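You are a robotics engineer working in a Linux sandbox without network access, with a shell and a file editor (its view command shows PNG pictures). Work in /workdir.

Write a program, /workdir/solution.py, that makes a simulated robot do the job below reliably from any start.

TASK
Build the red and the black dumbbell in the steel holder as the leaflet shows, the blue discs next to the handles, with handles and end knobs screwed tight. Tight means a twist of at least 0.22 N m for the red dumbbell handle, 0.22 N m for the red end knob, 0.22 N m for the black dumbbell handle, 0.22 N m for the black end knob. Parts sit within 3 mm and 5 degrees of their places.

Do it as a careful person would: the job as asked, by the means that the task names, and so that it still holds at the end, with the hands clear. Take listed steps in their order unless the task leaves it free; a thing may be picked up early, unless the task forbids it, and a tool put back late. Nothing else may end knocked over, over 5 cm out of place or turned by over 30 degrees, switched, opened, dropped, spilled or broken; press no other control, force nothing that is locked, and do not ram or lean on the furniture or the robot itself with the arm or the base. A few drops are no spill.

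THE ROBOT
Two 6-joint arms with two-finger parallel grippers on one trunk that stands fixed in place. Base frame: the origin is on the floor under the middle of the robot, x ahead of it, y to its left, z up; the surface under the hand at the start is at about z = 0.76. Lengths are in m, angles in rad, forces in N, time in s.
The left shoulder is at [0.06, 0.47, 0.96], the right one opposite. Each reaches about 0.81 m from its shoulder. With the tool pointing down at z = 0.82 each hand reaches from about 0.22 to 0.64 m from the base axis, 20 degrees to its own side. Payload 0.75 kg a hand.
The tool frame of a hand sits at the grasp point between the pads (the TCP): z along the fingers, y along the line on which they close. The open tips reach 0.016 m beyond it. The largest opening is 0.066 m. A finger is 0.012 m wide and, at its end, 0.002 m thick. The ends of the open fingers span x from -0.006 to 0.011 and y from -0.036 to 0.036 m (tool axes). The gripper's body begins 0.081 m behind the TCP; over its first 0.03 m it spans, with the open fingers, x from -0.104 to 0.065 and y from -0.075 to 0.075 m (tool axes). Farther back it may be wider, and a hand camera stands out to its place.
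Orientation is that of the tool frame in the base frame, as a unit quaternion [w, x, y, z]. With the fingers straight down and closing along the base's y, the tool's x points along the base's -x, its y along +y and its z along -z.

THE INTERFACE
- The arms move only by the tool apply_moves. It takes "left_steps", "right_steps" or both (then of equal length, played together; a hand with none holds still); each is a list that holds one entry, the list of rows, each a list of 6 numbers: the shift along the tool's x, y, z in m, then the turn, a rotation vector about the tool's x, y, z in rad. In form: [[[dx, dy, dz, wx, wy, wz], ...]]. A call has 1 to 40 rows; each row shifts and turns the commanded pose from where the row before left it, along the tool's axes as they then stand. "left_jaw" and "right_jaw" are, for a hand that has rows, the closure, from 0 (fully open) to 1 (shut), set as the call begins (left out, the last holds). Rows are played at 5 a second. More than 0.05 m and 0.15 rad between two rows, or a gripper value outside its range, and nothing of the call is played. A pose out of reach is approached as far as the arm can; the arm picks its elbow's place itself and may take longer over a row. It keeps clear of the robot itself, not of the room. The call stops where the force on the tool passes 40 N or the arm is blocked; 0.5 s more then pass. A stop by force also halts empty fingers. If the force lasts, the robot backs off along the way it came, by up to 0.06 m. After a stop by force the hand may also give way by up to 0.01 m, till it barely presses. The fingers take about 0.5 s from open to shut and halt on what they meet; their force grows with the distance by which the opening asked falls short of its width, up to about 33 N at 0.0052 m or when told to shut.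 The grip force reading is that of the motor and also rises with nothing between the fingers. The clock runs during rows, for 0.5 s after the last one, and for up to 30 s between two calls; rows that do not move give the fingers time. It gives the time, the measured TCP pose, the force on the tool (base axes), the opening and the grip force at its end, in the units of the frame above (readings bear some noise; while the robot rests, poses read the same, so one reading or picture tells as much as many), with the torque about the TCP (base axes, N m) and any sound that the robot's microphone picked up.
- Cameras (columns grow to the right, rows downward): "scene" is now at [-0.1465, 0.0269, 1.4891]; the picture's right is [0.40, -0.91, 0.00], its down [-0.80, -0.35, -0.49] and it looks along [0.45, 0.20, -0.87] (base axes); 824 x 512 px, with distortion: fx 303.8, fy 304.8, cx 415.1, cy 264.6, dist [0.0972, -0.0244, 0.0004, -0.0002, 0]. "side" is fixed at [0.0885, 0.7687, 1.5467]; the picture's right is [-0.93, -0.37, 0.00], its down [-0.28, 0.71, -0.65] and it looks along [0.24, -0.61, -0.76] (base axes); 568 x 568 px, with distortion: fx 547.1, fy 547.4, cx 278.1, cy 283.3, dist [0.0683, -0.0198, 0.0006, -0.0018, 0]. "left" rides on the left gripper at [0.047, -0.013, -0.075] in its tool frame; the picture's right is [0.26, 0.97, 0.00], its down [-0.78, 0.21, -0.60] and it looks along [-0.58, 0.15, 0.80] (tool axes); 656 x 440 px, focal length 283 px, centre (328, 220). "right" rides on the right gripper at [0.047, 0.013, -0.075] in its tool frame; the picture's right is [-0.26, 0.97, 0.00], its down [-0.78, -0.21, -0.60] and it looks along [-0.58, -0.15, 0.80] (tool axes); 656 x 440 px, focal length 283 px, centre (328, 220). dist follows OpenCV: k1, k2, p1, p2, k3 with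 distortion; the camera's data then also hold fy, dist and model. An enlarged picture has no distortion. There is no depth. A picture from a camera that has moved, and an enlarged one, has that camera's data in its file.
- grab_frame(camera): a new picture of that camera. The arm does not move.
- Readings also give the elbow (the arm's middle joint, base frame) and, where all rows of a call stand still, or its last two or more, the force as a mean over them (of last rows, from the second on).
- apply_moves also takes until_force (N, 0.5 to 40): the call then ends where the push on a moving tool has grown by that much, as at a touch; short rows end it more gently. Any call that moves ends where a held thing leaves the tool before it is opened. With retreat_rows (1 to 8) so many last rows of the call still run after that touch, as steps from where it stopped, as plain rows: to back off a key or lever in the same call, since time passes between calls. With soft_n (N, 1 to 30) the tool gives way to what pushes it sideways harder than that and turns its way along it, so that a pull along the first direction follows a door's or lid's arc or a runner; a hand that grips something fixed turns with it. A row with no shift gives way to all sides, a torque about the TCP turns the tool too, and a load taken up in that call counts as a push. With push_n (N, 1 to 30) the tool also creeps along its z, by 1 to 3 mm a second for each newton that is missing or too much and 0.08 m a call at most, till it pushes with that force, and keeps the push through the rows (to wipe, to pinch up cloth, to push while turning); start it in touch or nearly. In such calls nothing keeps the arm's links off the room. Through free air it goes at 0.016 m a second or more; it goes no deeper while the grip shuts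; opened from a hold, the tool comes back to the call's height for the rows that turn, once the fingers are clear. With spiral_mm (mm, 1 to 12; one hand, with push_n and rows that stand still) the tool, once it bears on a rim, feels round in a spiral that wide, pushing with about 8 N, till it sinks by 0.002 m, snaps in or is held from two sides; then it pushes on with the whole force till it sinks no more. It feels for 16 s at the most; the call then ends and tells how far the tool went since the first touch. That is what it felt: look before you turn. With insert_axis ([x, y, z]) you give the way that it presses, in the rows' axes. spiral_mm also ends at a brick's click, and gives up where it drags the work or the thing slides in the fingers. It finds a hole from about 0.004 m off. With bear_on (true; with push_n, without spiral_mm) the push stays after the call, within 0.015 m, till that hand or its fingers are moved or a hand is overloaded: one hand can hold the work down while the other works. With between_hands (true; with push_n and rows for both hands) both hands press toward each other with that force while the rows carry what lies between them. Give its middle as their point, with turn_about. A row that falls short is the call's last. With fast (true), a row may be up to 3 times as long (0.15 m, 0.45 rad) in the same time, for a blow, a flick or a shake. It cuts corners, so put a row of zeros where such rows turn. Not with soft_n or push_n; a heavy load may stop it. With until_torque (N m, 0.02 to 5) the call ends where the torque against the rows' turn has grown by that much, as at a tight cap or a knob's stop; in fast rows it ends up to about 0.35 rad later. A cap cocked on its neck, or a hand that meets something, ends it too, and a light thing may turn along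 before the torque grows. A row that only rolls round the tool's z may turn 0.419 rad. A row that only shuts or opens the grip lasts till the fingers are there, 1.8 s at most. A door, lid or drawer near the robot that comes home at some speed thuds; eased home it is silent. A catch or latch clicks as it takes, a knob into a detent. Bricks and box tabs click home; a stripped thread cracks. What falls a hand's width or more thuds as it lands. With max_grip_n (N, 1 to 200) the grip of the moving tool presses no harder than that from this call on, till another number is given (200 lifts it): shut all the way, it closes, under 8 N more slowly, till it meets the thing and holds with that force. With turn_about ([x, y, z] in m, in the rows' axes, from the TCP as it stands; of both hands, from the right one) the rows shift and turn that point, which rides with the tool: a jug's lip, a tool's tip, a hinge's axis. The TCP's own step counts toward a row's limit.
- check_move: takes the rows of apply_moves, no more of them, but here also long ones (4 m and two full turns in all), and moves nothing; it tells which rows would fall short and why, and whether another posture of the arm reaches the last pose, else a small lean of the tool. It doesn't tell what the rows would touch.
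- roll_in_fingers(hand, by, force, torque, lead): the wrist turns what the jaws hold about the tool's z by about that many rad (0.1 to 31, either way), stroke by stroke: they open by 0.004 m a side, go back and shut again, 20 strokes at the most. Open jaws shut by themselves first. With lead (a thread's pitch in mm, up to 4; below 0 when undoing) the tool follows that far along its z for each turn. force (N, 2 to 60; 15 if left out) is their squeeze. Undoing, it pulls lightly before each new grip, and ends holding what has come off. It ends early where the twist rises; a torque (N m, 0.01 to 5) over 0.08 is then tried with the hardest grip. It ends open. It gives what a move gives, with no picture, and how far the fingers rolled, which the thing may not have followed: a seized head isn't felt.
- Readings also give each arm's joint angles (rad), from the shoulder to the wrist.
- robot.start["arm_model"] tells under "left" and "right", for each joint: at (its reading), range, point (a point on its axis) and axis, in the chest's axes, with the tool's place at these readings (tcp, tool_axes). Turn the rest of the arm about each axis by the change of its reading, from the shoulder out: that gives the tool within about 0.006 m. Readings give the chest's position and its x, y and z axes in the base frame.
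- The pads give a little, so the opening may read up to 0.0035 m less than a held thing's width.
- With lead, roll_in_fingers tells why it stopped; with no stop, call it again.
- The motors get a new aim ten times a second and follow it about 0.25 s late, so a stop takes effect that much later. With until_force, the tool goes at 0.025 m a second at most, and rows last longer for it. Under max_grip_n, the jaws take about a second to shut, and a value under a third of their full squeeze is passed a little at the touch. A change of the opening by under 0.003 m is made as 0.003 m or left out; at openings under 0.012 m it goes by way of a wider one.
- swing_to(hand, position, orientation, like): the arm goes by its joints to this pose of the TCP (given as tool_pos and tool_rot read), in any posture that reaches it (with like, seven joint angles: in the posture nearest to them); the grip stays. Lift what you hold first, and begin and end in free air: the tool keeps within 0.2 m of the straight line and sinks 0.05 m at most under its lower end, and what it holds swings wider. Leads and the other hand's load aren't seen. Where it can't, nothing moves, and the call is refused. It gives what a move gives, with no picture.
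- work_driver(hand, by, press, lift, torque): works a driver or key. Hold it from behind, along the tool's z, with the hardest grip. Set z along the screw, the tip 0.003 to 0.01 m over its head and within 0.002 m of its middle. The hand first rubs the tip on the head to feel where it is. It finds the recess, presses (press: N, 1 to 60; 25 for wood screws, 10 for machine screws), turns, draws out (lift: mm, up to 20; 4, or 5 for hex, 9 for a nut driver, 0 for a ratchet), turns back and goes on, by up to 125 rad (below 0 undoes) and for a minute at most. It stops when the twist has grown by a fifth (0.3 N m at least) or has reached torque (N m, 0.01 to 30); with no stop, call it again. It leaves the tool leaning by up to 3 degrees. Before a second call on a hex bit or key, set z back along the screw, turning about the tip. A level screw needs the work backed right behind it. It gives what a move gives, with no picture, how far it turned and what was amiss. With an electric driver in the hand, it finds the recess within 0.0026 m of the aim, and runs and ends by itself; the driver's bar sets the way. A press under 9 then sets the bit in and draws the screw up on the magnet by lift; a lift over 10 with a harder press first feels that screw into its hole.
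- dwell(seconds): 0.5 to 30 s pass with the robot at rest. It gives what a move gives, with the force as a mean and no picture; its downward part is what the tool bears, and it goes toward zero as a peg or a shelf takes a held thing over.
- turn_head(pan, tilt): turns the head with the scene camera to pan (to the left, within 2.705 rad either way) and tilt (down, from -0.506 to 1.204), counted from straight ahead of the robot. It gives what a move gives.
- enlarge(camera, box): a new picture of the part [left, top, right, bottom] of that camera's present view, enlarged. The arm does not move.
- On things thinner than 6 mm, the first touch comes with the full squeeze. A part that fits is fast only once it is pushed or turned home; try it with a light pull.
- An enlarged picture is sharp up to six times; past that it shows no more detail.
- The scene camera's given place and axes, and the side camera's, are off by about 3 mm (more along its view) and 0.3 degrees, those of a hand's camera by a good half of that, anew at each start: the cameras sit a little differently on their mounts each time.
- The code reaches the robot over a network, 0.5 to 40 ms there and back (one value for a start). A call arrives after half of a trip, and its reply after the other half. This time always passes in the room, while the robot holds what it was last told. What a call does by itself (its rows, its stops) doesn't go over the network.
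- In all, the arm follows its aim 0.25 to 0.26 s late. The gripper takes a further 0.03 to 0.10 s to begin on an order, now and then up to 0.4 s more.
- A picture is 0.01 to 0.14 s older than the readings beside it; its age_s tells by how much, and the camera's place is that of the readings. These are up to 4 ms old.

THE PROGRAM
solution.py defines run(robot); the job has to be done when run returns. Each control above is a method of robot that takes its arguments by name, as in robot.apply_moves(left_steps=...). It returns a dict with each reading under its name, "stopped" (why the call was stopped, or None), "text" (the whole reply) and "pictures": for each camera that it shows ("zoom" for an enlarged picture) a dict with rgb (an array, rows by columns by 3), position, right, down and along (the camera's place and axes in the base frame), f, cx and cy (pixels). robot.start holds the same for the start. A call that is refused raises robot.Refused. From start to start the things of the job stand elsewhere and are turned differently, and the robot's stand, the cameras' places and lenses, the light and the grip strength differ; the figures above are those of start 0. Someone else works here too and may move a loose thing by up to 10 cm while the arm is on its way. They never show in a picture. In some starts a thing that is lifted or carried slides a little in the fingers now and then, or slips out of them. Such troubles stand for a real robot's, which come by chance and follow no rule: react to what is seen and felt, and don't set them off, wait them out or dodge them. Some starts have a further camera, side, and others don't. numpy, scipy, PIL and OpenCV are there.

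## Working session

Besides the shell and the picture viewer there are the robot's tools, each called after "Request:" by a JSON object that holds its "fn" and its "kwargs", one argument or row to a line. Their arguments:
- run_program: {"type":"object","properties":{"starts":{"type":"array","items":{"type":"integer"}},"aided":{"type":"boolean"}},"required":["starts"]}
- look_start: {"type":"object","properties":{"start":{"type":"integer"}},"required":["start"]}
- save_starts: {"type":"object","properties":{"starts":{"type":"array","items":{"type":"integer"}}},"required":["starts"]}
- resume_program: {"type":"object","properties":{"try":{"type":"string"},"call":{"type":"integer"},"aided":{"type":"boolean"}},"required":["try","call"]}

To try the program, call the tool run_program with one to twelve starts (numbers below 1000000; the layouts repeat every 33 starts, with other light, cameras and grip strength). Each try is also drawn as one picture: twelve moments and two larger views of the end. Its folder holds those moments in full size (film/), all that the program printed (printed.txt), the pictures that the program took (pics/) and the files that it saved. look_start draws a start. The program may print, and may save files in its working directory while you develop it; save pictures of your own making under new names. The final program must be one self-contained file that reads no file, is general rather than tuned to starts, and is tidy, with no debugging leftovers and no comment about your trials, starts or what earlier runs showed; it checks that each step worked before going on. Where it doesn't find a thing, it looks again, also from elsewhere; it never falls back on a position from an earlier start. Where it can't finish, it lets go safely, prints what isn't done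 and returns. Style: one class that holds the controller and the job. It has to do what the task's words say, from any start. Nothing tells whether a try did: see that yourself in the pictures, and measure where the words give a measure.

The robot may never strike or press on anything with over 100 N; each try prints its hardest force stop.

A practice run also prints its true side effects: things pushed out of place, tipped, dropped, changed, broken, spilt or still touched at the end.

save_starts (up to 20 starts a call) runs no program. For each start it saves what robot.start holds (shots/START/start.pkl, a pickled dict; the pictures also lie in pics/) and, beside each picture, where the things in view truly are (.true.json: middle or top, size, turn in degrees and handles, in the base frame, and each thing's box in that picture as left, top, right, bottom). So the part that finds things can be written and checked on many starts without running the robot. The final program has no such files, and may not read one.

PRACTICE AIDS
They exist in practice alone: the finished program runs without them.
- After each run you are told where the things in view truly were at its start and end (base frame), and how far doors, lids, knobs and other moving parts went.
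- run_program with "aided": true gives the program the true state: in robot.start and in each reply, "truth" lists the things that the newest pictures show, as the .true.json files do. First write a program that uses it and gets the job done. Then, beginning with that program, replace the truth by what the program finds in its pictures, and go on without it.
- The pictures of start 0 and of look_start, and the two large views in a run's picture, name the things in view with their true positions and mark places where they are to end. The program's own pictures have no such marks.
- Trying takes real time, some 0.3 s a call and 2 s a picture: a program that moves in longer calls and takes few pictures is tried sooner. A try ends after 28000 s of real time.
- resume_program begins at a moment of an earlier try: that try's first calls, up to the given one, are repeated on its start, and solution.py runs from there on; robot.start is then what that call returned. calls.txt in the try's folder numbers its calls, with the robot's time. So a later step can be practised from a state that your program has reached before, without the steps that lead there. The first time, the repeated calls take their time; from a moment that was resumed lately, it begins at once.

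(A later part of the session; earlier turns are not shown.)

Request:
{"fn": "run_program", "kwargs": {
  "starts": [100,101,102,103,104,106,110,112,113,116,118,120],
  "aided": true
}}

```text
start 100: the program ran to its end; ended at 2284 s after 904 calls; force stops 0; side effects: none; picture: runs/040_start100/film.png
truly, at the start (base frame, m): steel dumbbell holder middle [0.352, 0.157, 0.77], turned 150.0 degrees; red dumbbell end middle [0.445, 0.435, 0.809], turned -90.0 degrees; small weight disc middle [0.285, 0.523, 0.771], turned -90.0 degrees; middle weight disc middle [0.365, -0.115, 0.773], turned -90.0 degrees; large weight disc middle [0.365, 0.347, 0.774], turned -90.0 degrees; large weight disc middle [0.285, -0.027, 0.774], turned -90.0 degrees; middle weight disc middle [0.285, -0.203, 0.773], turned -90.0 degrees; small weight disc middle [0.285, 0.435, 0.771], turned -90.0 degrees; black dumbbell end middle [0.445, -0.115, 0.809], turned -90.0 degrees; small weight disc middle [0.365, -0.203, 0.771], turned -90.0 degrees; middle weight disc middle [0.365, 0.435, 0.773], turned -90.0 degrees; large weight disc middle [0.285, 0.347, 0.774], turned -90.0 degrees; large weight disc middle [0.285, -0.115, 0.774], turned -90.0 degrees; middle weight disc middle [0.365, 0.523, 0.773], turned -90.0 degrees; small weight disc middle [0.365, -0.027, 0.771], turned -90.0 degrees; red dumbbell handle middle [0.445, 0.523, 0.86], turned -90.0 degrees
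truly, at the end (base frame, m): steel dumbbell holder middle [0.352, 0.157, 0.77], turned 150.0 degrees; red dumbbell end middle [0.302, 0.186, 0.817], turned -33.0 degrees; small weight disc middle [0.302, 0.186, 0.801], turned -156.0 degrees; middle weight disc middle [0.402, 0.127, 1.0], turned -124.0 degrees; large weight disc middle [0.302, 0.186, 0.837], turned -120.0 degrees; large weight disc middle [0.402, 0.128, 0.981], turned -70.0 degrees; middle weight disc middle [0.402, 0.127, 0.818], turned -60.0 degrees; small weight disc middle [0.302, 0.186, 1.016], turned -129.0 degrees; black dumbbell end middle [0.402, 0.127, 0.817], turned -93.0 degrees; small weight disc middle [0.403, 0.127, 1.016], turned -115.0 degrees; middle weight disc middle [0.302, 0.186, 0.818], turned -104.0 degrees; large weight disc middle [0.302, 0.186, 0.981], turned -110.0 degrees; large weight disc middle [0.402, 0.128, 0.837], turned -71.0 degrees; middle weight disc middle [0.302, 0.186, 1.0], turned -150.0 degrees; small weight disc middle [0.402, 0.128, 0.801], turned -95.0 degrees; red dumbbell handle middle [0.302, 0.186, 0.943], turned -162.0 degrees
1 lines; END 904 cpu 73 [9, 9]

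start 101: the program ran to its end; ended at 2290 s after 930 calls; force stops 0; side effects: none; picture: runs/040_start101/film.png
truly, at the start (base frame, m): steel dumbbell holder middle [0.393, 0.188, 0.77], turned -19.0 degrees; red dumbbell end middle [0.442, 0.43, 0.809], turned -94.0 degrees; small weight disc middle [0.288, 0.529, 0.771], turned -94.0 degrees; middle weight disc middle [0.365, -0.115, 0.773], turned -90.0 degrees; large weight disc middle [0.356, 0.347, 0.774], turned -94.0 degrees; large weight disc middle [0.285, -0.027, 0.774], turned -90.0 degrees; middle weight disc middle [0.285, -0.203, 0.773], turned -90.0 degrees; small weight disc middle [0.282, 0.441, 0.771], turned -94.0 degrees; black dumbbell end middle [0.451, -0.138, 0.809], turned -1.0 degrees; small weight disc middle [0.365, -0.203, 0.771], turned -90.0 degrees; middle weight disc middle [0.362, 0.435, 0.773], turned -94.0 degrees; large weight disc middle [0.276, 0.353, 0.774], turned -94.0 degrees; large weight disc middle [0.285, -0.115, 0.774], turned -90.0 degrees; middle weight disc middle [0.368, 0.523, 0.773], turned -94.0 degrees; small weight disc middle [0.365, -0.027, 0.771], turned -90.0 degrees; red dumbbell handle middle [0.448, 0.517, 0.86], turned -94.0 degrees
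truly, at the end (base frame, m): steel dumbbell holder middle [0.393, 0.188, 0.77], turned -19.0 degrees; red dumbbell end middle [0.338, 0.207, 0.817], turned -22.0 degrees; small weight disc middle [0.337, 0.207, 0.801], turned -152.0 degrees; middle weight disc middle [0.447, 0.169, 1.0], turned -116.0 degrees; large weight disc middle [0.338, 0.207, 0.837], turned -118.0 degrees; large weight disc middle [0.447, 0.17, 0.981], turned -63.0 degrees; middle weight disc middle [0.447, 0.169, 0.818], turned -50.0 degrees; small weight disc middle [0.338, 0.207, 1.016], turned -128.0 degrees; black dumbbell end middle [0.448, 0.169, 0.817], turned -22.0 degrees; small weight disc middle [0.447, 0.17, 1.016], turned -108.0 degrees; middle weight disc middle [0.338, 0.207, 0.818], turned -101.0 degrees; large weight disc middle [0.338, 0.207, 0.981], turned -123.0 degrees; large weight disc middle [0.447, 0.169, 0.837], turned -63.0 degrees; middle weight disc middle [0.338, 0.207, 1.0], turned -147.0 degrees; small weight disc middle [0.447, 0.169, 0.801], turned -88.0 degrees; red dumbbell handle middle [0.338, 0.207, 0.943], turned -159.0 degrees
1 lines; END 930 cpu 69 [9, 9]

start 102: the program ran to its end; ended at 2526 s after 1011 calls; force stops 0; side effects: none; picture: runs/040_start102/film.png
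truly, at the start (base frame, m): steel dumbbell holder middle [0.438, 0.164, 0.77], turned 40.0 degrees; red dumbbell end middle [0.494, 0.459, 0.809], turned -93.0 degrees; small weight disc middle [0.339, 0.555, 0.771], turned -93.0 degrees; middle weight disc middle [0.415, -0.115, 0.773], turned -90.0 degrees; large weight disc middle [0.41, 0.375, 0.774], turned -93.0 degrees; large weight disc middle [0.335, -0.027, 0.774], turned -90.0 degrees; middle weight disc middle [0.335, -0.203, 0.773], turned -90.0 degrees; small weight disc middle [0.335, 0.467, 0.771], turned -93.0 degrees; black dumbbell end middle [0.495, -0.115, 0.809], turned -90.0 degrees; small weight disc middle [0.415, -0.203, 0.771], turned -90.0 degrees; middle weight disc middle [0.414, 0.463, 0.773], turned -93.0 degrees; large weight disc middle [0.33, 0.379, 0.774], turned -93.0 degrees; large weight disc middle [0.335, -0.115, 0.774], turned -90.0 degrees; middle weight disc middle [0.419, 0.551, 0.773], turned -93.0 degrees; small weight disc middle [0.415, -0.027, 0.771], turned -90.0 degrees; red dumbbell handle middle [0.499, 0.547, 0.86], turned -93.0 degrees
truly, at the end (base frame, m): steel dumbbell holder middle [0.438, 0.164, 0.77], turned 40.0 degrees; red dumbbell end middle [0.483, 0.201, 0.817], turned -23.0 degrees; small weight disc middle [0.483, 0.202, 0.801], turned -144.0 degrees; middle weight disc middle [0.394, 0.126, 1.0], turned -140.0 degrees; large weight disc middle [0.482, 0.201, 0.837], turned -112.0 degrees; large weight disc middle [0.394, 0.127, 0.981], turned -75.0 degrees; middle weight disc middle [0.394, 0.126, 0.818], turned -62.0 degrees; small weight disc middle [0.483, 0.201, 1.016], turned -124.0 degrees; black dumbbell end middle [0.394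, 0.127, 0.817], turned -83.0 degrees; small weight disc middle [0.394, 0.127, 1.016], turned -122.0 degrees; middle weight disc middle [0.482, 0.202, 0.818], turned -96.0 degrees; large weight disc middle [0.483, 0.201, 0.981], turned -105.0 degrees; large weight disc middle [0.394, 0.127, 0.837], turned -71.0 degrees; middle weight disc middle [0.483, 0.202, 1.0], turned -137.0 degrees; small weight disc middle [0.393, 0.126, 0.801], turned -100.0 degrees; red dumbbell handle middle [0.483, 0.201, 0.943], turned -152.0 degrees
1 lines; END 1011 cpu 69 [9, 9]

start 103: the program ran to its end; ended at 2543 s after 1042 calls; force stops 0; side effects: none; picture: runs/040_start103/film.png
truly, at the start (base frame, m): steel dumbbell holder middle [0.386, -0.136, 0.77], turned -150.0 degrees; red dumbbell end middle [0.445, 0.135, 0.809], turned -90.0 degrees; small weight disc middle [0.285, 0.223, 0.771], turned -90.0 degrees; middle weight disc middle [0.365, -0.415, 0.773], turned -90.0 degrees; large weight disc middle [0.365, 0.047, 0.774], turned -90.0 degrees; large weight disc middle [0.285, -0.327, 0.774], turned -90.0 degrees; middle weight disc middle [0.285, -0.503, 0.773], turned -90.0 degrees; small weight disc middle [0.285, 0.135, 0.771], turned -90.0 degrees; black dumbbell end middle [0.445, -0.415, 0.809], turned -90.0 degrees; small weight disc middle [0.365, -0.503, 0.771], turned -90.0 degrees; middle weight disc middle [0.365, 0.135, 0.773], turned -90.0 degrees; large weight disc middle [0.285, 0.047, 0.774], turned -90.0 degrees; large weight disc middle [0.285, -0.415, 0.774], turned -90.0 degrees; middle weight disc middle [0.365, 0.223, 0.773], turned -90.0 degrees; small weight disc middle [0.365, -0.327, 0.771], turned -90.0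 degrees; red dumbbell handle middle [0.445, 0.223, 0.86], turned -90.0 degrees
truly, at the end (base frame, m): steel dumbbell holder middle [0.386, -0.136, 0.77], turned -150.0 degrees; red dumbbell end middle [0.436, -0.106, 0.817], turned -92.0 degrees; small weight disc middle [0.436, -0.106, 0.801], turned -130.0 degrees; middle weight disc middle [0.336, -0.165, 1.0], turned -58.0 degrees; large weight disc middle [0.437, -0.106, 0.837], turned -88.0 degrees; large weight disc middle [0.337, -0.165, 0.981], turned -79.0 degrees; middle weight disc middle [0.336, -0.165, 0.818], turned -33.0 degrees; small weight disc middle [0.436, -0.106, 1.016], turned -51.0 degrees; black dumbbell end middle [0.336, -0.165, 0.817], turned -153.0 degrees; small weight disc middle [0.336, -0.164, 1.016], turned -38.0 degrees; middle weight disc middle [0.437, -0.106, 0.818], turned -128.0 degrees; large weight disc middle [0.436, -0.106, 0.981], turned -112.0 degrees; large weight disc middle [0.336, -0.165, 0.837], turned -58.0 degrees; middle weight disc middle [0.436, -0.106, 1.0], turned -67.0 degrees; small weight disc middle [0.336, -0.165, 0.801], turned -70.0 degrees; red dumbbell handle middle [0.436, -0.106, 0.943], turned -151.0 degrees
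1 lines; END 1042 cpu 74 [9, 9]

start 104: the program ran to its end; ended at 2437 s after 955 calls; force stops 0; side effects: none; picture: runs/040_start104/film.png
truly, at the start (base frame, m): steel dumbbell holder middle [0.328, -0.144, 0.77], turned -81.0 degrees; red dumbbell end middle [0.445, 0.135, 0.809], turned -90.0 degrees; small weight disc middle [0.285, 0.223, 0.771], turned -90.0 degrees; middle weight disc middle [0.365, -0.415, 0.773], turned -90.0 degrees; large weight disc middle [0.365, 0.047, 0.774], turned -90.0 degrees; large weight disc middle [0.285, -0.327, 0.774], turned -90.0 degrees; middle weight disc middle [0.285, -0.503, 0.773], turned -90.0 degrees; small weight disc middle [0.285, 0.135, 0.771], turned -90.0 degrees; black dumbbell end middle [0.445, -0.415, 0.809], turned -90.0 degrees; small weight disc middle [0.365, -0.503, 0.771], turned -90.0 degrees; middle weight disc middle [0.365, 0.135, 0.773], turned -90.0 degrees; large weight disc middle [0.285, 0.047, 0.774], turned -90.0 degrees; large weight disc middle [0.285, -0.415, 0.774], turned -90.0 degrees; middle weight disc middle [0.365, 0.223, 0.773], turned -90.0 degrees; small weight disc middle [0.365, -0.327, 0.771], turned -90.0 degrees; red dumbbell handle middle [0.445, 0.223, 0.86], turned -90.0 degrees
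truly, at the end (base frame, m): steel dumbbell holder middle [0.328, -0.144, 0.77], turned -81.0 degrees; red dumbbell end middle [0.319, -0.086, 0.817], turned 36.0 degrees; small weight disc middle [0.319, -0.086, 0.801], turned -145.0 degrees; middle weight disc middle [0.337, -0.201, 1.0], turned -58.0 degrees; large weight disc middle [0.319, -0.087, 0.837], turned -81.0 degrees; large weight disc middle [0.336, -0.202, 0.981], turned -49.0 degrees; middle weight disc middle [0.336, -0.201, 0.818], turned -40.0 degrees; small weight disc middle [0.319, -0.086, 1.016], turned -99.0 degrees; black dumbbell end middle [0.337, -0.201, 0.817], turned -144.0 degrees; small weight disc middle [0.337, -0.201, 1.016], turned -40.0 degrees; middle weight disc middle [0.319, -0.086, 0.818], turned -119.0 degrees; large weight disc middle [0.319, -0.086, 0.981], turned -100.0 degrees; large weight disc middle [0.337, -0.201, 0.837], turned -62.0 degrees; middle weight disc middle [0.319, -0.086, 1.0], turned -23.0 degrees; small weight disc middle [0.336, -0.201, 0.801], turned -73.0 degrees; red dumbbell handle middle [0.319, -0.086, 0.943], turned -143.0 degrees
3 lines; Trouble: the red knob does not get tight. | END 955 cpu 74 [9, 9]

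start 106: the program ran to its end; ended at 2397 s after 978 calls; force stops 0; side effects: none; picture: runs/040_start106/film.png
truly, at the start (base frame, m): steel dumbbell holder middle [0.409, 0.153, 0.77], turned -98.0 degrees; red dumbbell end middle [0.445, 0.435, 0.809], turned -90.0 degrees; small weight disc middle [0.285, 0.523, 0.771], turned -90.0 degrees; middle weight disc middle [0.365, -0.115, 0.773], turned -90.0 degrees; large weight disc middle [0.365, 0.347, 0.774], turned -90.0 degrees; large weight disc middle [0.285, -0.027, 0.774], turned -90.0 degrees; middle weight disc middle [0.285, -0.203, 0.773], turned -90.0 degrees; small weight disc middle [0.285, 0.435, 0.771], turned -90.0 degrees; black dumbbell end middle [0.445, -0.115, 0.809], turned -90.0 degrees; small weight disc middle [0.365, -0.203, 0.771], turned -90.0 degrees; middle weight disc middle [0.365, 0.435, 0.773], turned -90.0 degrees; large weight disc middle [0.285, 0.347, 0.774], turned -90.0 degrees; large weight disc middle [0.285, -0.115, 0.774], turned -90.0 degrees; middle weight disc middle [0.365, 0.523, 0.773], turned -90.0 degrees; small weight disc middle [0.365, -0.027, 0.771], turned -90.0 degrees; red dumbbell handle middle [0.445, 0.523, 0.86], turned -90.0 degrees
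truly, at the end (base frame, m): steel dumbbell holder middle [0.409, 0.153, 0.77], turned -98.0 degrees; red dumbbell end middle [0.417, 0.21, 0.817], turned -41.0 degrees; small weight disc middle [0.418, 0.211, 0.801], turned -142.0 degrees; middle weight disc middle [0.4, 0.095, 1.0], turned -171.0 degrees; large weight disc middle [0.417, 0.21, 0.837], turned -107.0 degrees; large weight disc middle [0.4, 0.096, 0.981], turned -74.0 degrees; middle weight disc middle [0.4, 0.096, 0.818], turned -64.0 degrees; small weight disc middle [0.417, 0.211, 1.016], turned -116.0 degrees; black dumbbell end middle [0.4, 0.096, 0.817], turned -101.0 degrees; small weight disc middle [0.4, 0.096, 1.016], turned -160.0 degrees; middle weight disc middle [0.417, 0.211, 0.818], turned -108.0 degrees; large weight disc middle [0.417, 0.211, 0.981], turned -98.0 degrees; large weight disc middle [0.401, 0.096, 0.837], turned -84.0 degrees; middle weight disc middle [0.417, 0.211, 1.0], turned -138.0 degrees; small weight disc middle [0.401, 0.096, 0.801], turned -102.0 degrees; red dumbbell handle middle [0.417, 0.21, 0.943], turned -150.0 degrees
3 lines; Trouble: the yellow disc of the black dumbbell slipped out o | END 978 cpu 87 [9, 9]

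start 110: the program ran to its end; ended at 2163 s after 860 calls; force stops 0; side effects: none; picture: runs/040_start110/film.png
truly, at the start (base frame, m): steel dumbbell holder middle [0.328, -0.139, 0.77], turned 86.0 degrees; red dumbbell end middle [0.445, 0.135, 0.809], turned -90.0 degrees; small weight disc middle [0.285, 0.223, 0.771], turned -90.0 degrees; middle weight disc middle [0.365, -0.415, 0.773], turned -90.0 degrees; large weight disc middle [0.365, 0.047, 0.774], turned -90.0 degrees; large weight disc middle [0.285, -0.327, 0.774], turned -90.0 degrees; middle weight disc middle [0.285, -0.503, 0.773], turned -90.0 degrees; small weight disc middle [0.285, 0.135, 0.771], turned -90.0 degrees; black dumbbell end middle [0.445, -0.415, 0.809], turned -90.0 degrees; small weight disc middle [0.365, -0.503, 0.771], turned -90.0 degrees; middle weight disc middle [0.365, 0.135, 0.773], turned -90.0 degrees; large weight disc middle [0.285, 0.047, 0.774], turned -90.0 degrees; large weight disc middle [0.285, -0.415, 0.774], turned -90.0 degrees; middle weight disc middle [0.365, 0.223, 0.773], turned -90.0 degrees; small weight disc middle [0.365, -0.327, 0.771], turned -90.0 degrees; red dumbbell handle middle [0.445, 0.223, 0.86], turned -90.0 degrees
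truly, at the end (base frame, m): steel dumbbell holder middle [0.328, -0.139, 0.77], turned 86.0 degrees; red dumbbell end middle [0.331, -0.081, 0.817], turned 23.0 degrees; small weight disc middle [0.331, -0.082, 0.801], turned -140.0 degrees; middle weight disc middle [0.324, -0.197, 1.0], turned -56.0 degrees; large weight disc middle [0.331, -0.082, 0.837], turned -82.0 degrees; large weight disc middle [0.324, -0.197, 0.981], turned -48.0 degrees; middle weight disc middle [0.324, -0.197, 0.818], turned -40.0 degrees; small weight disc middle [0.331, -0.081, 1.016], turned -104.0 degrees; black dumbbell end middle [0.324, -0.197, 0.817], turned -157.0 degrees; small weight disc middle [0.324, -0.197, 1.016], turned -39.0 degrees; middle weight disc middle [0.331, -0.081, 0.818], turned -106.0 degrees; large weight disc middle [0.331, -0.081, 0.981], turned -101.0 degrees; large weight disc middle [0.324, -0.197, 0.837], turned -77.0 degrees; middle weight disc middle [0.331, -0.081, 1.0], turned -23.0 degrees; small weight disc middle [0.325, -0.197, 0.801], turned -77.0 degrees; red dumbbell handle middle [0.331, -0.081, 0.943], turned -144.0 degrees
1 lines; END 860 cpu 68 [9, 9]

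start 112: the program ran to its end; ended at 2236 s after 905 calls; force stops 0; side effects: none; picture: runs/040_start112/film.png
truly, at the start (base frame, m): steel dumbbell holder middle [0.381, 0.216, 0.77], turned -75.0 degrees; red dumbbell end middle [0.495, 0.485, 0.809], turned -90.0 degrees; small weight disc middle [0.335, 0.573, 0.771], turned -90.0 degrees; middle weight disc middle [0.415, -0.065, 0.773], turned -90.0 degrees; large weight disc middle [0.415, 0.397, 0.774], turned -90.0 degrees; large weight disc middle [0.335, 0.023, 0.774], turned -90.0 degrees; middle weight disc middle [0.335, -0.153, 0.773], turned -90.0 degrees; small weight disc middle [0.335, 0.485, 0.771], turned -90.0 degrees; black dumbbell end middle [0.495, -0.065, 0.809], turned -90.0 degrees; small weight disc middle [0.415, -0.153, 0.771], turned -90.0 degrees; middle weight disc middle [0.415, 0.485, 0.773], turned -90.0 degrees; large weight disc middle [0.335, 0.397, 0.774], turned -90.0 degrees; large weight disc middle [0.335, -0.065, 0.774], turned -90.0 degrees; middle weight disc middle [0.415, 0.573, 0.773], turned -90.0 degrees; small weight disc middle [0.415, 0.023, 0.771], turned -90.0 degrees; red dumbbell handle middle [0.495, 0.573, 0.86], turned -90.0 degrees
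truly, at the end (base frame, m): steel dumbbell holder middle [0.381, 0.216, 0.77], turned -75.0 degrees; red dumbbell end middle [0.366, 0.272, 0.817], turned -18.0 degrees; small weight disc middle [0.365, 0.272, 0.801], turned -144.0 degrees; middle weight disc middle [0.397, 0.16, 1.0], turned -79.0 degrees; large weight disc middle [0.366, 0.272, 0.837], turned -118.0 degrees; large weight disc middle [0.397, 0.16, 0.981], turned -73.0 degrees; middle weight disc middle [0.396, 0.16, 0.818], turned -71.0 degrees; small weight disc middle [0.366, 0.272, 1.016], turned -131.0 degrees; black dumbbell end middle [0.396, 0.16, 0.817], turned -18.0 degrees; small weight disc middle [0.396, 0.16, 1.016], turned -55.0 degrees; middle weight disc middle [0.365, 0.272, 0.818], turned -98.0 degrees; large weight disc middle [0.365, 0.272, 0.981], turned -110.0 degrees; large weight disc middle [0.396, 0.16, 0.837], turned -88.0 degrees; middle weight disc middle [0.366, 0.272, 1.0], turned -136.0 degrees; small weight disc middle [0.396, 0.16, 0.801], turned -98.0 degrees; red dumbbell handle middle [0.366, 0.272, 0.943], turned -155.0 degrees
2 lines; Trouble: the green disc of the red dumbbell slipped out of t | END 905 cpu 75 [9, 9]

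start 113: the program ran to its end; ended at 2265 s after 918 calls; force stops 0; side effects: none; picture: runs/040_start113/film.png
truly, at the start (base frame, m): steel dumbbell holder middle [0.375, 0.163, 0.77], turned 53.0 degrees; red dumbbell end middle [0.445, 0.435, 0.809], turned -90.0 degrees; small weight disc middle [0.285, 0.523, 0.771], turned -90.0 degrees; middle weight disc middle [0.365, -0.115, 0.773], turned -90.0 degrees; large weight disc middle [0.365, 0.347, 0.774], turned -90.0 degrees; large weight disc middle [0.285, -0.027, 0.774], turned -90.0 degrees; middle weight disc middle [0.285, -0.203, 0.773], turned -90.0 degrees; small weight disc middle [0.285, 0.435, 0.771], turned -90.0 degrees; black dumbbell end middle [0.445, -0.115, 0.809], turned -90.0 degrees; small weight disc middle [0.365, -0.203, 0.771], turned -90.0 degrees; middle weight disc middle [0.365, 0.435, 0.773], turned -90.0 degrees; large weight disc middle [0.285, 0.347, 0.774], turned -90.0 degrees; large weight disc middle [0.285, -0.115, 0.774], turned -90.0 degrees; middle weight disc middle [0.365, 0.523, 0.773], turned -90.0 degrees; small weight disc middle [0.365, -0.027, 0.771], turned -90.0 degrees; red dumbbell handle middle [0.445, 0.523, 0.86], turned -90.0 degrees
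truly, at the end (base frame, m): steel dumbbell holder middle [0.375, 0.164, 0.77], turned 53.0 degrees; red dumbbell end middle [0.41, 0.21, 0.817], turned -9.0 degrees; small weight disc middle [0.41, 0.21, 0.801], turned -142.0 degrees; middle weight disc middle [0.34, 0.117, 1.0], turned -146.0 degrees; large weight disc middle [0.41, 0.21, 0.837], turned -107.0 degrees; large weight disc middle [0.34, 0.117, 0.981], turned -78.0 degrees; middle weight disc middle [0.341, 0.117, 0.818], turned -68.0 degrees; small weight disc middle [0.41, 0.21, 1.016], turned -120.0 degrees; black dumbbell end middle [0.341, 0.117, 0.817], turned -129.0 degrees; small weight disc middle [0.34, 0.117, 1.016], turned -136.0 degrees; middle weight disc middle [0.41, 0.21, 0.818], turned -108.0 degrees; large weight disc middle [0.41, 0.21, 0.981], turned -101.0 degrees; large weight disc middle [0.34, 0.117, 0.837], turned -91.0 degrees; middle weight disc middle [0.41, 0.21, 1.0], turned -141.0 degrees; small weight disc middle [0.34, 0.118, 0.801], turned -102.0 degrees; red dumbbell handle middle [0.41, 0.21, 0.943], turned -152.0 degrees
2 lines; Trouble: the left hand did not get hold of the green disc of | END 918 cpu 74 [9, 9]

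start 116: the program ran to its end; ended at 2629 s after 1079 calls; force stops 0; side effects: none; picture: runs/040_start116/film.png
truly, at the start (base frame, m): steel dumbbell holder middle [0.401, 0.21, 0.77], turned -166.0 degrees; red dumbbell end middle [0.494, 0.47, 0.809], turned -90.0 degrees; small weight disc middle [0.333, 0.557, 0.771], turned -90.0 degrees; middle weight disc middle [0.415, -0.065, 0.773], turned -90.0 degrees; large weight disc middle [0.414, 0.381, 0.774], turned -90.0 degrees; large weight disc middle [0.335, 0.023, 0.774], turned -90.0 degrees; middle weight disc middle [0.335, -0.153, 0.773], turned -90.0 degrees; small weight disc middle [0.334, 0.469, 0.771], turned -90.0 degrees; black dumbbell end middle [0.495, -0.065, 0.809], turned -90.0 degrees; small weight disc middle [0.415, -0.153, 0.771], turned -90.0 degrees; middle weight disc middle [0.414, 0.469, 0.773], turned -90.0 degrees; large weight disc middle [0.334, 0.381, 0.774], turned -90.0 degrees; large weight disc middle [0.335, -0.065, 0.774], turned -90.0 degrees; middle weight disc middle [0.413, 0.557, 0.773], turned -90.0 degrees; small weight disc middle [0.415, 0.023, 0.771], turned -90.0 degrees; red dumbbell handle middle [0.493, 0.558, 0.86], turned -90.0 degrees
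truly, at the end (base frame, m): steel dumbbell holder middle [0.401, 0.21, 0.77], turned -166.0 degrees; red dumbbell end middle [0.457, 0.224, 0.817], turned -49.0 degrees; small weight disc middle [0.457, 0.224, 0.801], turned -138.0 degrees; middle weight disc middle [0.344, 0.196, 1.0], turned -64.0 degrees; large weight disc middle [0.457, 0.224, 0.837], turned -111.0 degrees; large weight disc middle [0.344, 0.196, 0.981], turned -76.0 degrees; middle weight disc middle [0.344, 0.197, 0.818], turned -67.0 degrees; small weight disc middle [0.457, 0.225, 1.016], turned -121.0 degrees; black dumbbell end middle [0.344, 0.196, 0.817], turned 11.0 degrees; small weight disc middle [0.344, 0.196, 1.016], turned -56.0 degrees; middle weight disc middle [0.456, 0.225, 0.818], turned -135.0 degrees; large weight disc middle [0.457, 0.225, 0.981], turned -104.0 degrees; large weight disc middle [0.344, 0.196, 0.837], turned -89.0 degrees; middle weight disc middle [0.457, 0.224, 1.0], turned -135.0 degrees; small weight disc middle [0.344, 0.196, 0.801], turned -100.0 degrees; red dumbbell handle middle [0.457, 0.224, 0.943], turned -149.0 degrees
3 lines; Trouble: the green disc of the red dumbbell is not where it  | END 1079 cpu 87 [9, 9]

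start 118: the program ran to its end; ended at 2704 s after 1120 calls; force stops 0; side effects: none; picture: runs/040_start118/film.png
truly, at the start (base frame, m): steel dumbbell holder middle [0.459, 0.186, 0.77], turned 152.0 degrees; red dumbbell end middle [0.495, 0.485, 0.809], turned -90.0 degrees; small weight disc middle [0.335, 0.573, 0.771], turned -90.0 degrees; middle weight disc middle [0.415, -0.065, 0.773], turned -90.0 degrees; large weight disc middle [0.415, 0.397, 0.774], turned -90.0 degrees; large weight disc middle [0.335, 0.023, 0.774], turned -90.0 degrees; middle weight disc middle [0.335, -0.153, 0.773], turned -90.0 degrees; small weight disc middle [0.335, 0.485, 0.771], turned -90.0 degrees; black dumbbell end middle [0.495, -0.065, 0.809], turned -90.0 degrees; small weight disc middle [0.415, -0.153, 0.771], turned -90.0 degrees; middle weight disc middle [0.415, 0.485, 0.773], turned -90.0 degrees; large weight disc middle [0.335, 0.397, 0.774], turned -90.0 degrees; large weight disc middle [0.335, -0.065, 0.774], turned -90.0 degrees; middle weight disc middle [0.415, 0.573, 0.773], turned -90.0 degrees; small weight disc middle [0.415, 0.023, 0.771], turned -90.0 degrees; red dumbbell handle middle [0.495, 0.573, 0.86], turned -90.0 degrees
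truly, at the end (base frame, m): steel dumbbell holder middle [0.459, 0.186, 0.77], turned 152.0 degrees; red dumbbell end middle [0.408, 0.213, 0.817], turned -31.0 degrees; small weight disc middle [0.407, 0.213, 0.801], turned -149.0 degrees; middle weight disc middle [0.51, 0.158, 1.0], turned -70.0 degrees; large weight disc middle [0.408, 0.214, 0.837], turned -117.0 degrees; large weight disc middle [0.51, 0.158, 0.981], turned -68.0 degrees; middle weight disc middle [0.51, 0.159, 0.818], turned -59.0 degrees; small weight disc middle [0.407, 0.214, 1.016], turned -131.0 degrees; black dumbbell end middle [0.51, 0.159, 0.817], turned -31.0 degrees; small weight disc middle [0.511, 0.159, 1.016], turned -40.0 degrees; middle weight disc middle [0.408, 0.213, 0.818], turned -102.0 degrees; large weight disc middle [0.408, 0.213, 0.981], turned -112.0 degrees; large weight disc middle [0.51, 0.159, 0.837], turned 91.0 degrees; middle weight disc middle [0.407, 0.213, 1.0], turned -47.0 degrees; small weight disc middle [0.51, 0.159, 0.801], turned -107.0 degrees; red dumbbell handle middle [0.408, 0.213, 0.943], turned -156.0 degrees
4 lines; Trouble: the yellow disc of the black dumbbell slipped out o | END 1120 cpu 99 [9, 9]

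start 120: the program ran to its end; ended at 2191 s after 893 calls; force stops 0; side effects: none; picture: runs/040_start120/film.png
truly, at the start (base frame, m): steel dumbbell holder middle [0.404, 0.233, 0.77], turned -105.0 degrees; red dumbbell end middle [0.495, 0.519, 0.809], turned -90.0 degrees; small weight disc middle [0.336, 0.608, 0.771], turned -90.0 degrees; middle weight disc middle [0.415, -0.065, 0.773], turned -90.0 degrees; large weight disc middle [0.415, 0.431, 0.774], turned -90.0 degrees; large weight disc middle [0.335, 0.023, 0.774], turned -90.0 degrees; middle weight disc middle [0.335, -0.153, 0.773], turned -90.0 degrees; small weight disc middle [0.335, 0.52, 0.771], turned -90.0 degrees; black dumbbell end middle [0.495, -0.065, 0.809], turned -90.0 degrees; small weight disc middle [0.415, -0.153, 0.771], turned -90.0 degrees; middle weight disc middle [0.415, 0.519, 0.773], turned -90.0 degrees; large weight disc middle [0.335, 0.432, 0.774], turned -90.0 degrees; large weight disc middle [0.335, -0.065, 0.774], turned -90.0 degrees; middle weight disc middle [0.416, 0.607, 0.773], turned -90.0 degrees; small weight disc middle [0.415, 0.023, 0.771], turned -90.0 degrees; red dumbbell handle middle [0.496, 0.607, 0.86], turned -90.0 degrees
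truly, at the end (base frame, m): steel dumbbell holder middle [0.404, 0.233, 0.77], turned -105.0 degrees; red dumbbell end middle [0.419, 0.289, 0.817], turned -48.0 degrees; small weight disc middle [0.419, 0.289, 0.801], turned -156.0 degrees; middle weight disc middle [0.388, 0.177, 1.0], turned -62.0 degrees; large weight disc middle [0.419, 0.289, 0.837], turned -113.0 degrees; large weight disc middle [0.388, 0.177, 0.981], turned -75.0 degrees; middle weight disc middle [0.388, 0.177, 0.818], turned -64.0 degrees; small weight disc middle [0.419, 0.288, 1.016], turned -129.0 degrees; black dumbbell end middle [0.388, 0.177, 0.817], turned 12.0 degrees; small weight disc middle [0.388, 0.177, 1.016], turned -55.0 degrees; middle weight disc middle [0.419, 0.289, 0.818], turned -98.0 degrees; large weight disc middle [0.419, 0.289, 0.981], turned -110.0 degrees; large weight disc middle [0.388, 0.177, 0.837], turned -71.0 degrees; middle weight disc middle [0.419, 0.289, 1.0], turned -136.0 degrees; small weight disc middle [0.388, 0.177, 0.801], turned -98.0 degrees; red dumbbell handle middle [0.419, 0.289, 0.943], turned -148.0 degrees
1 lines; END 893 cpu 69 [9, 9]
```

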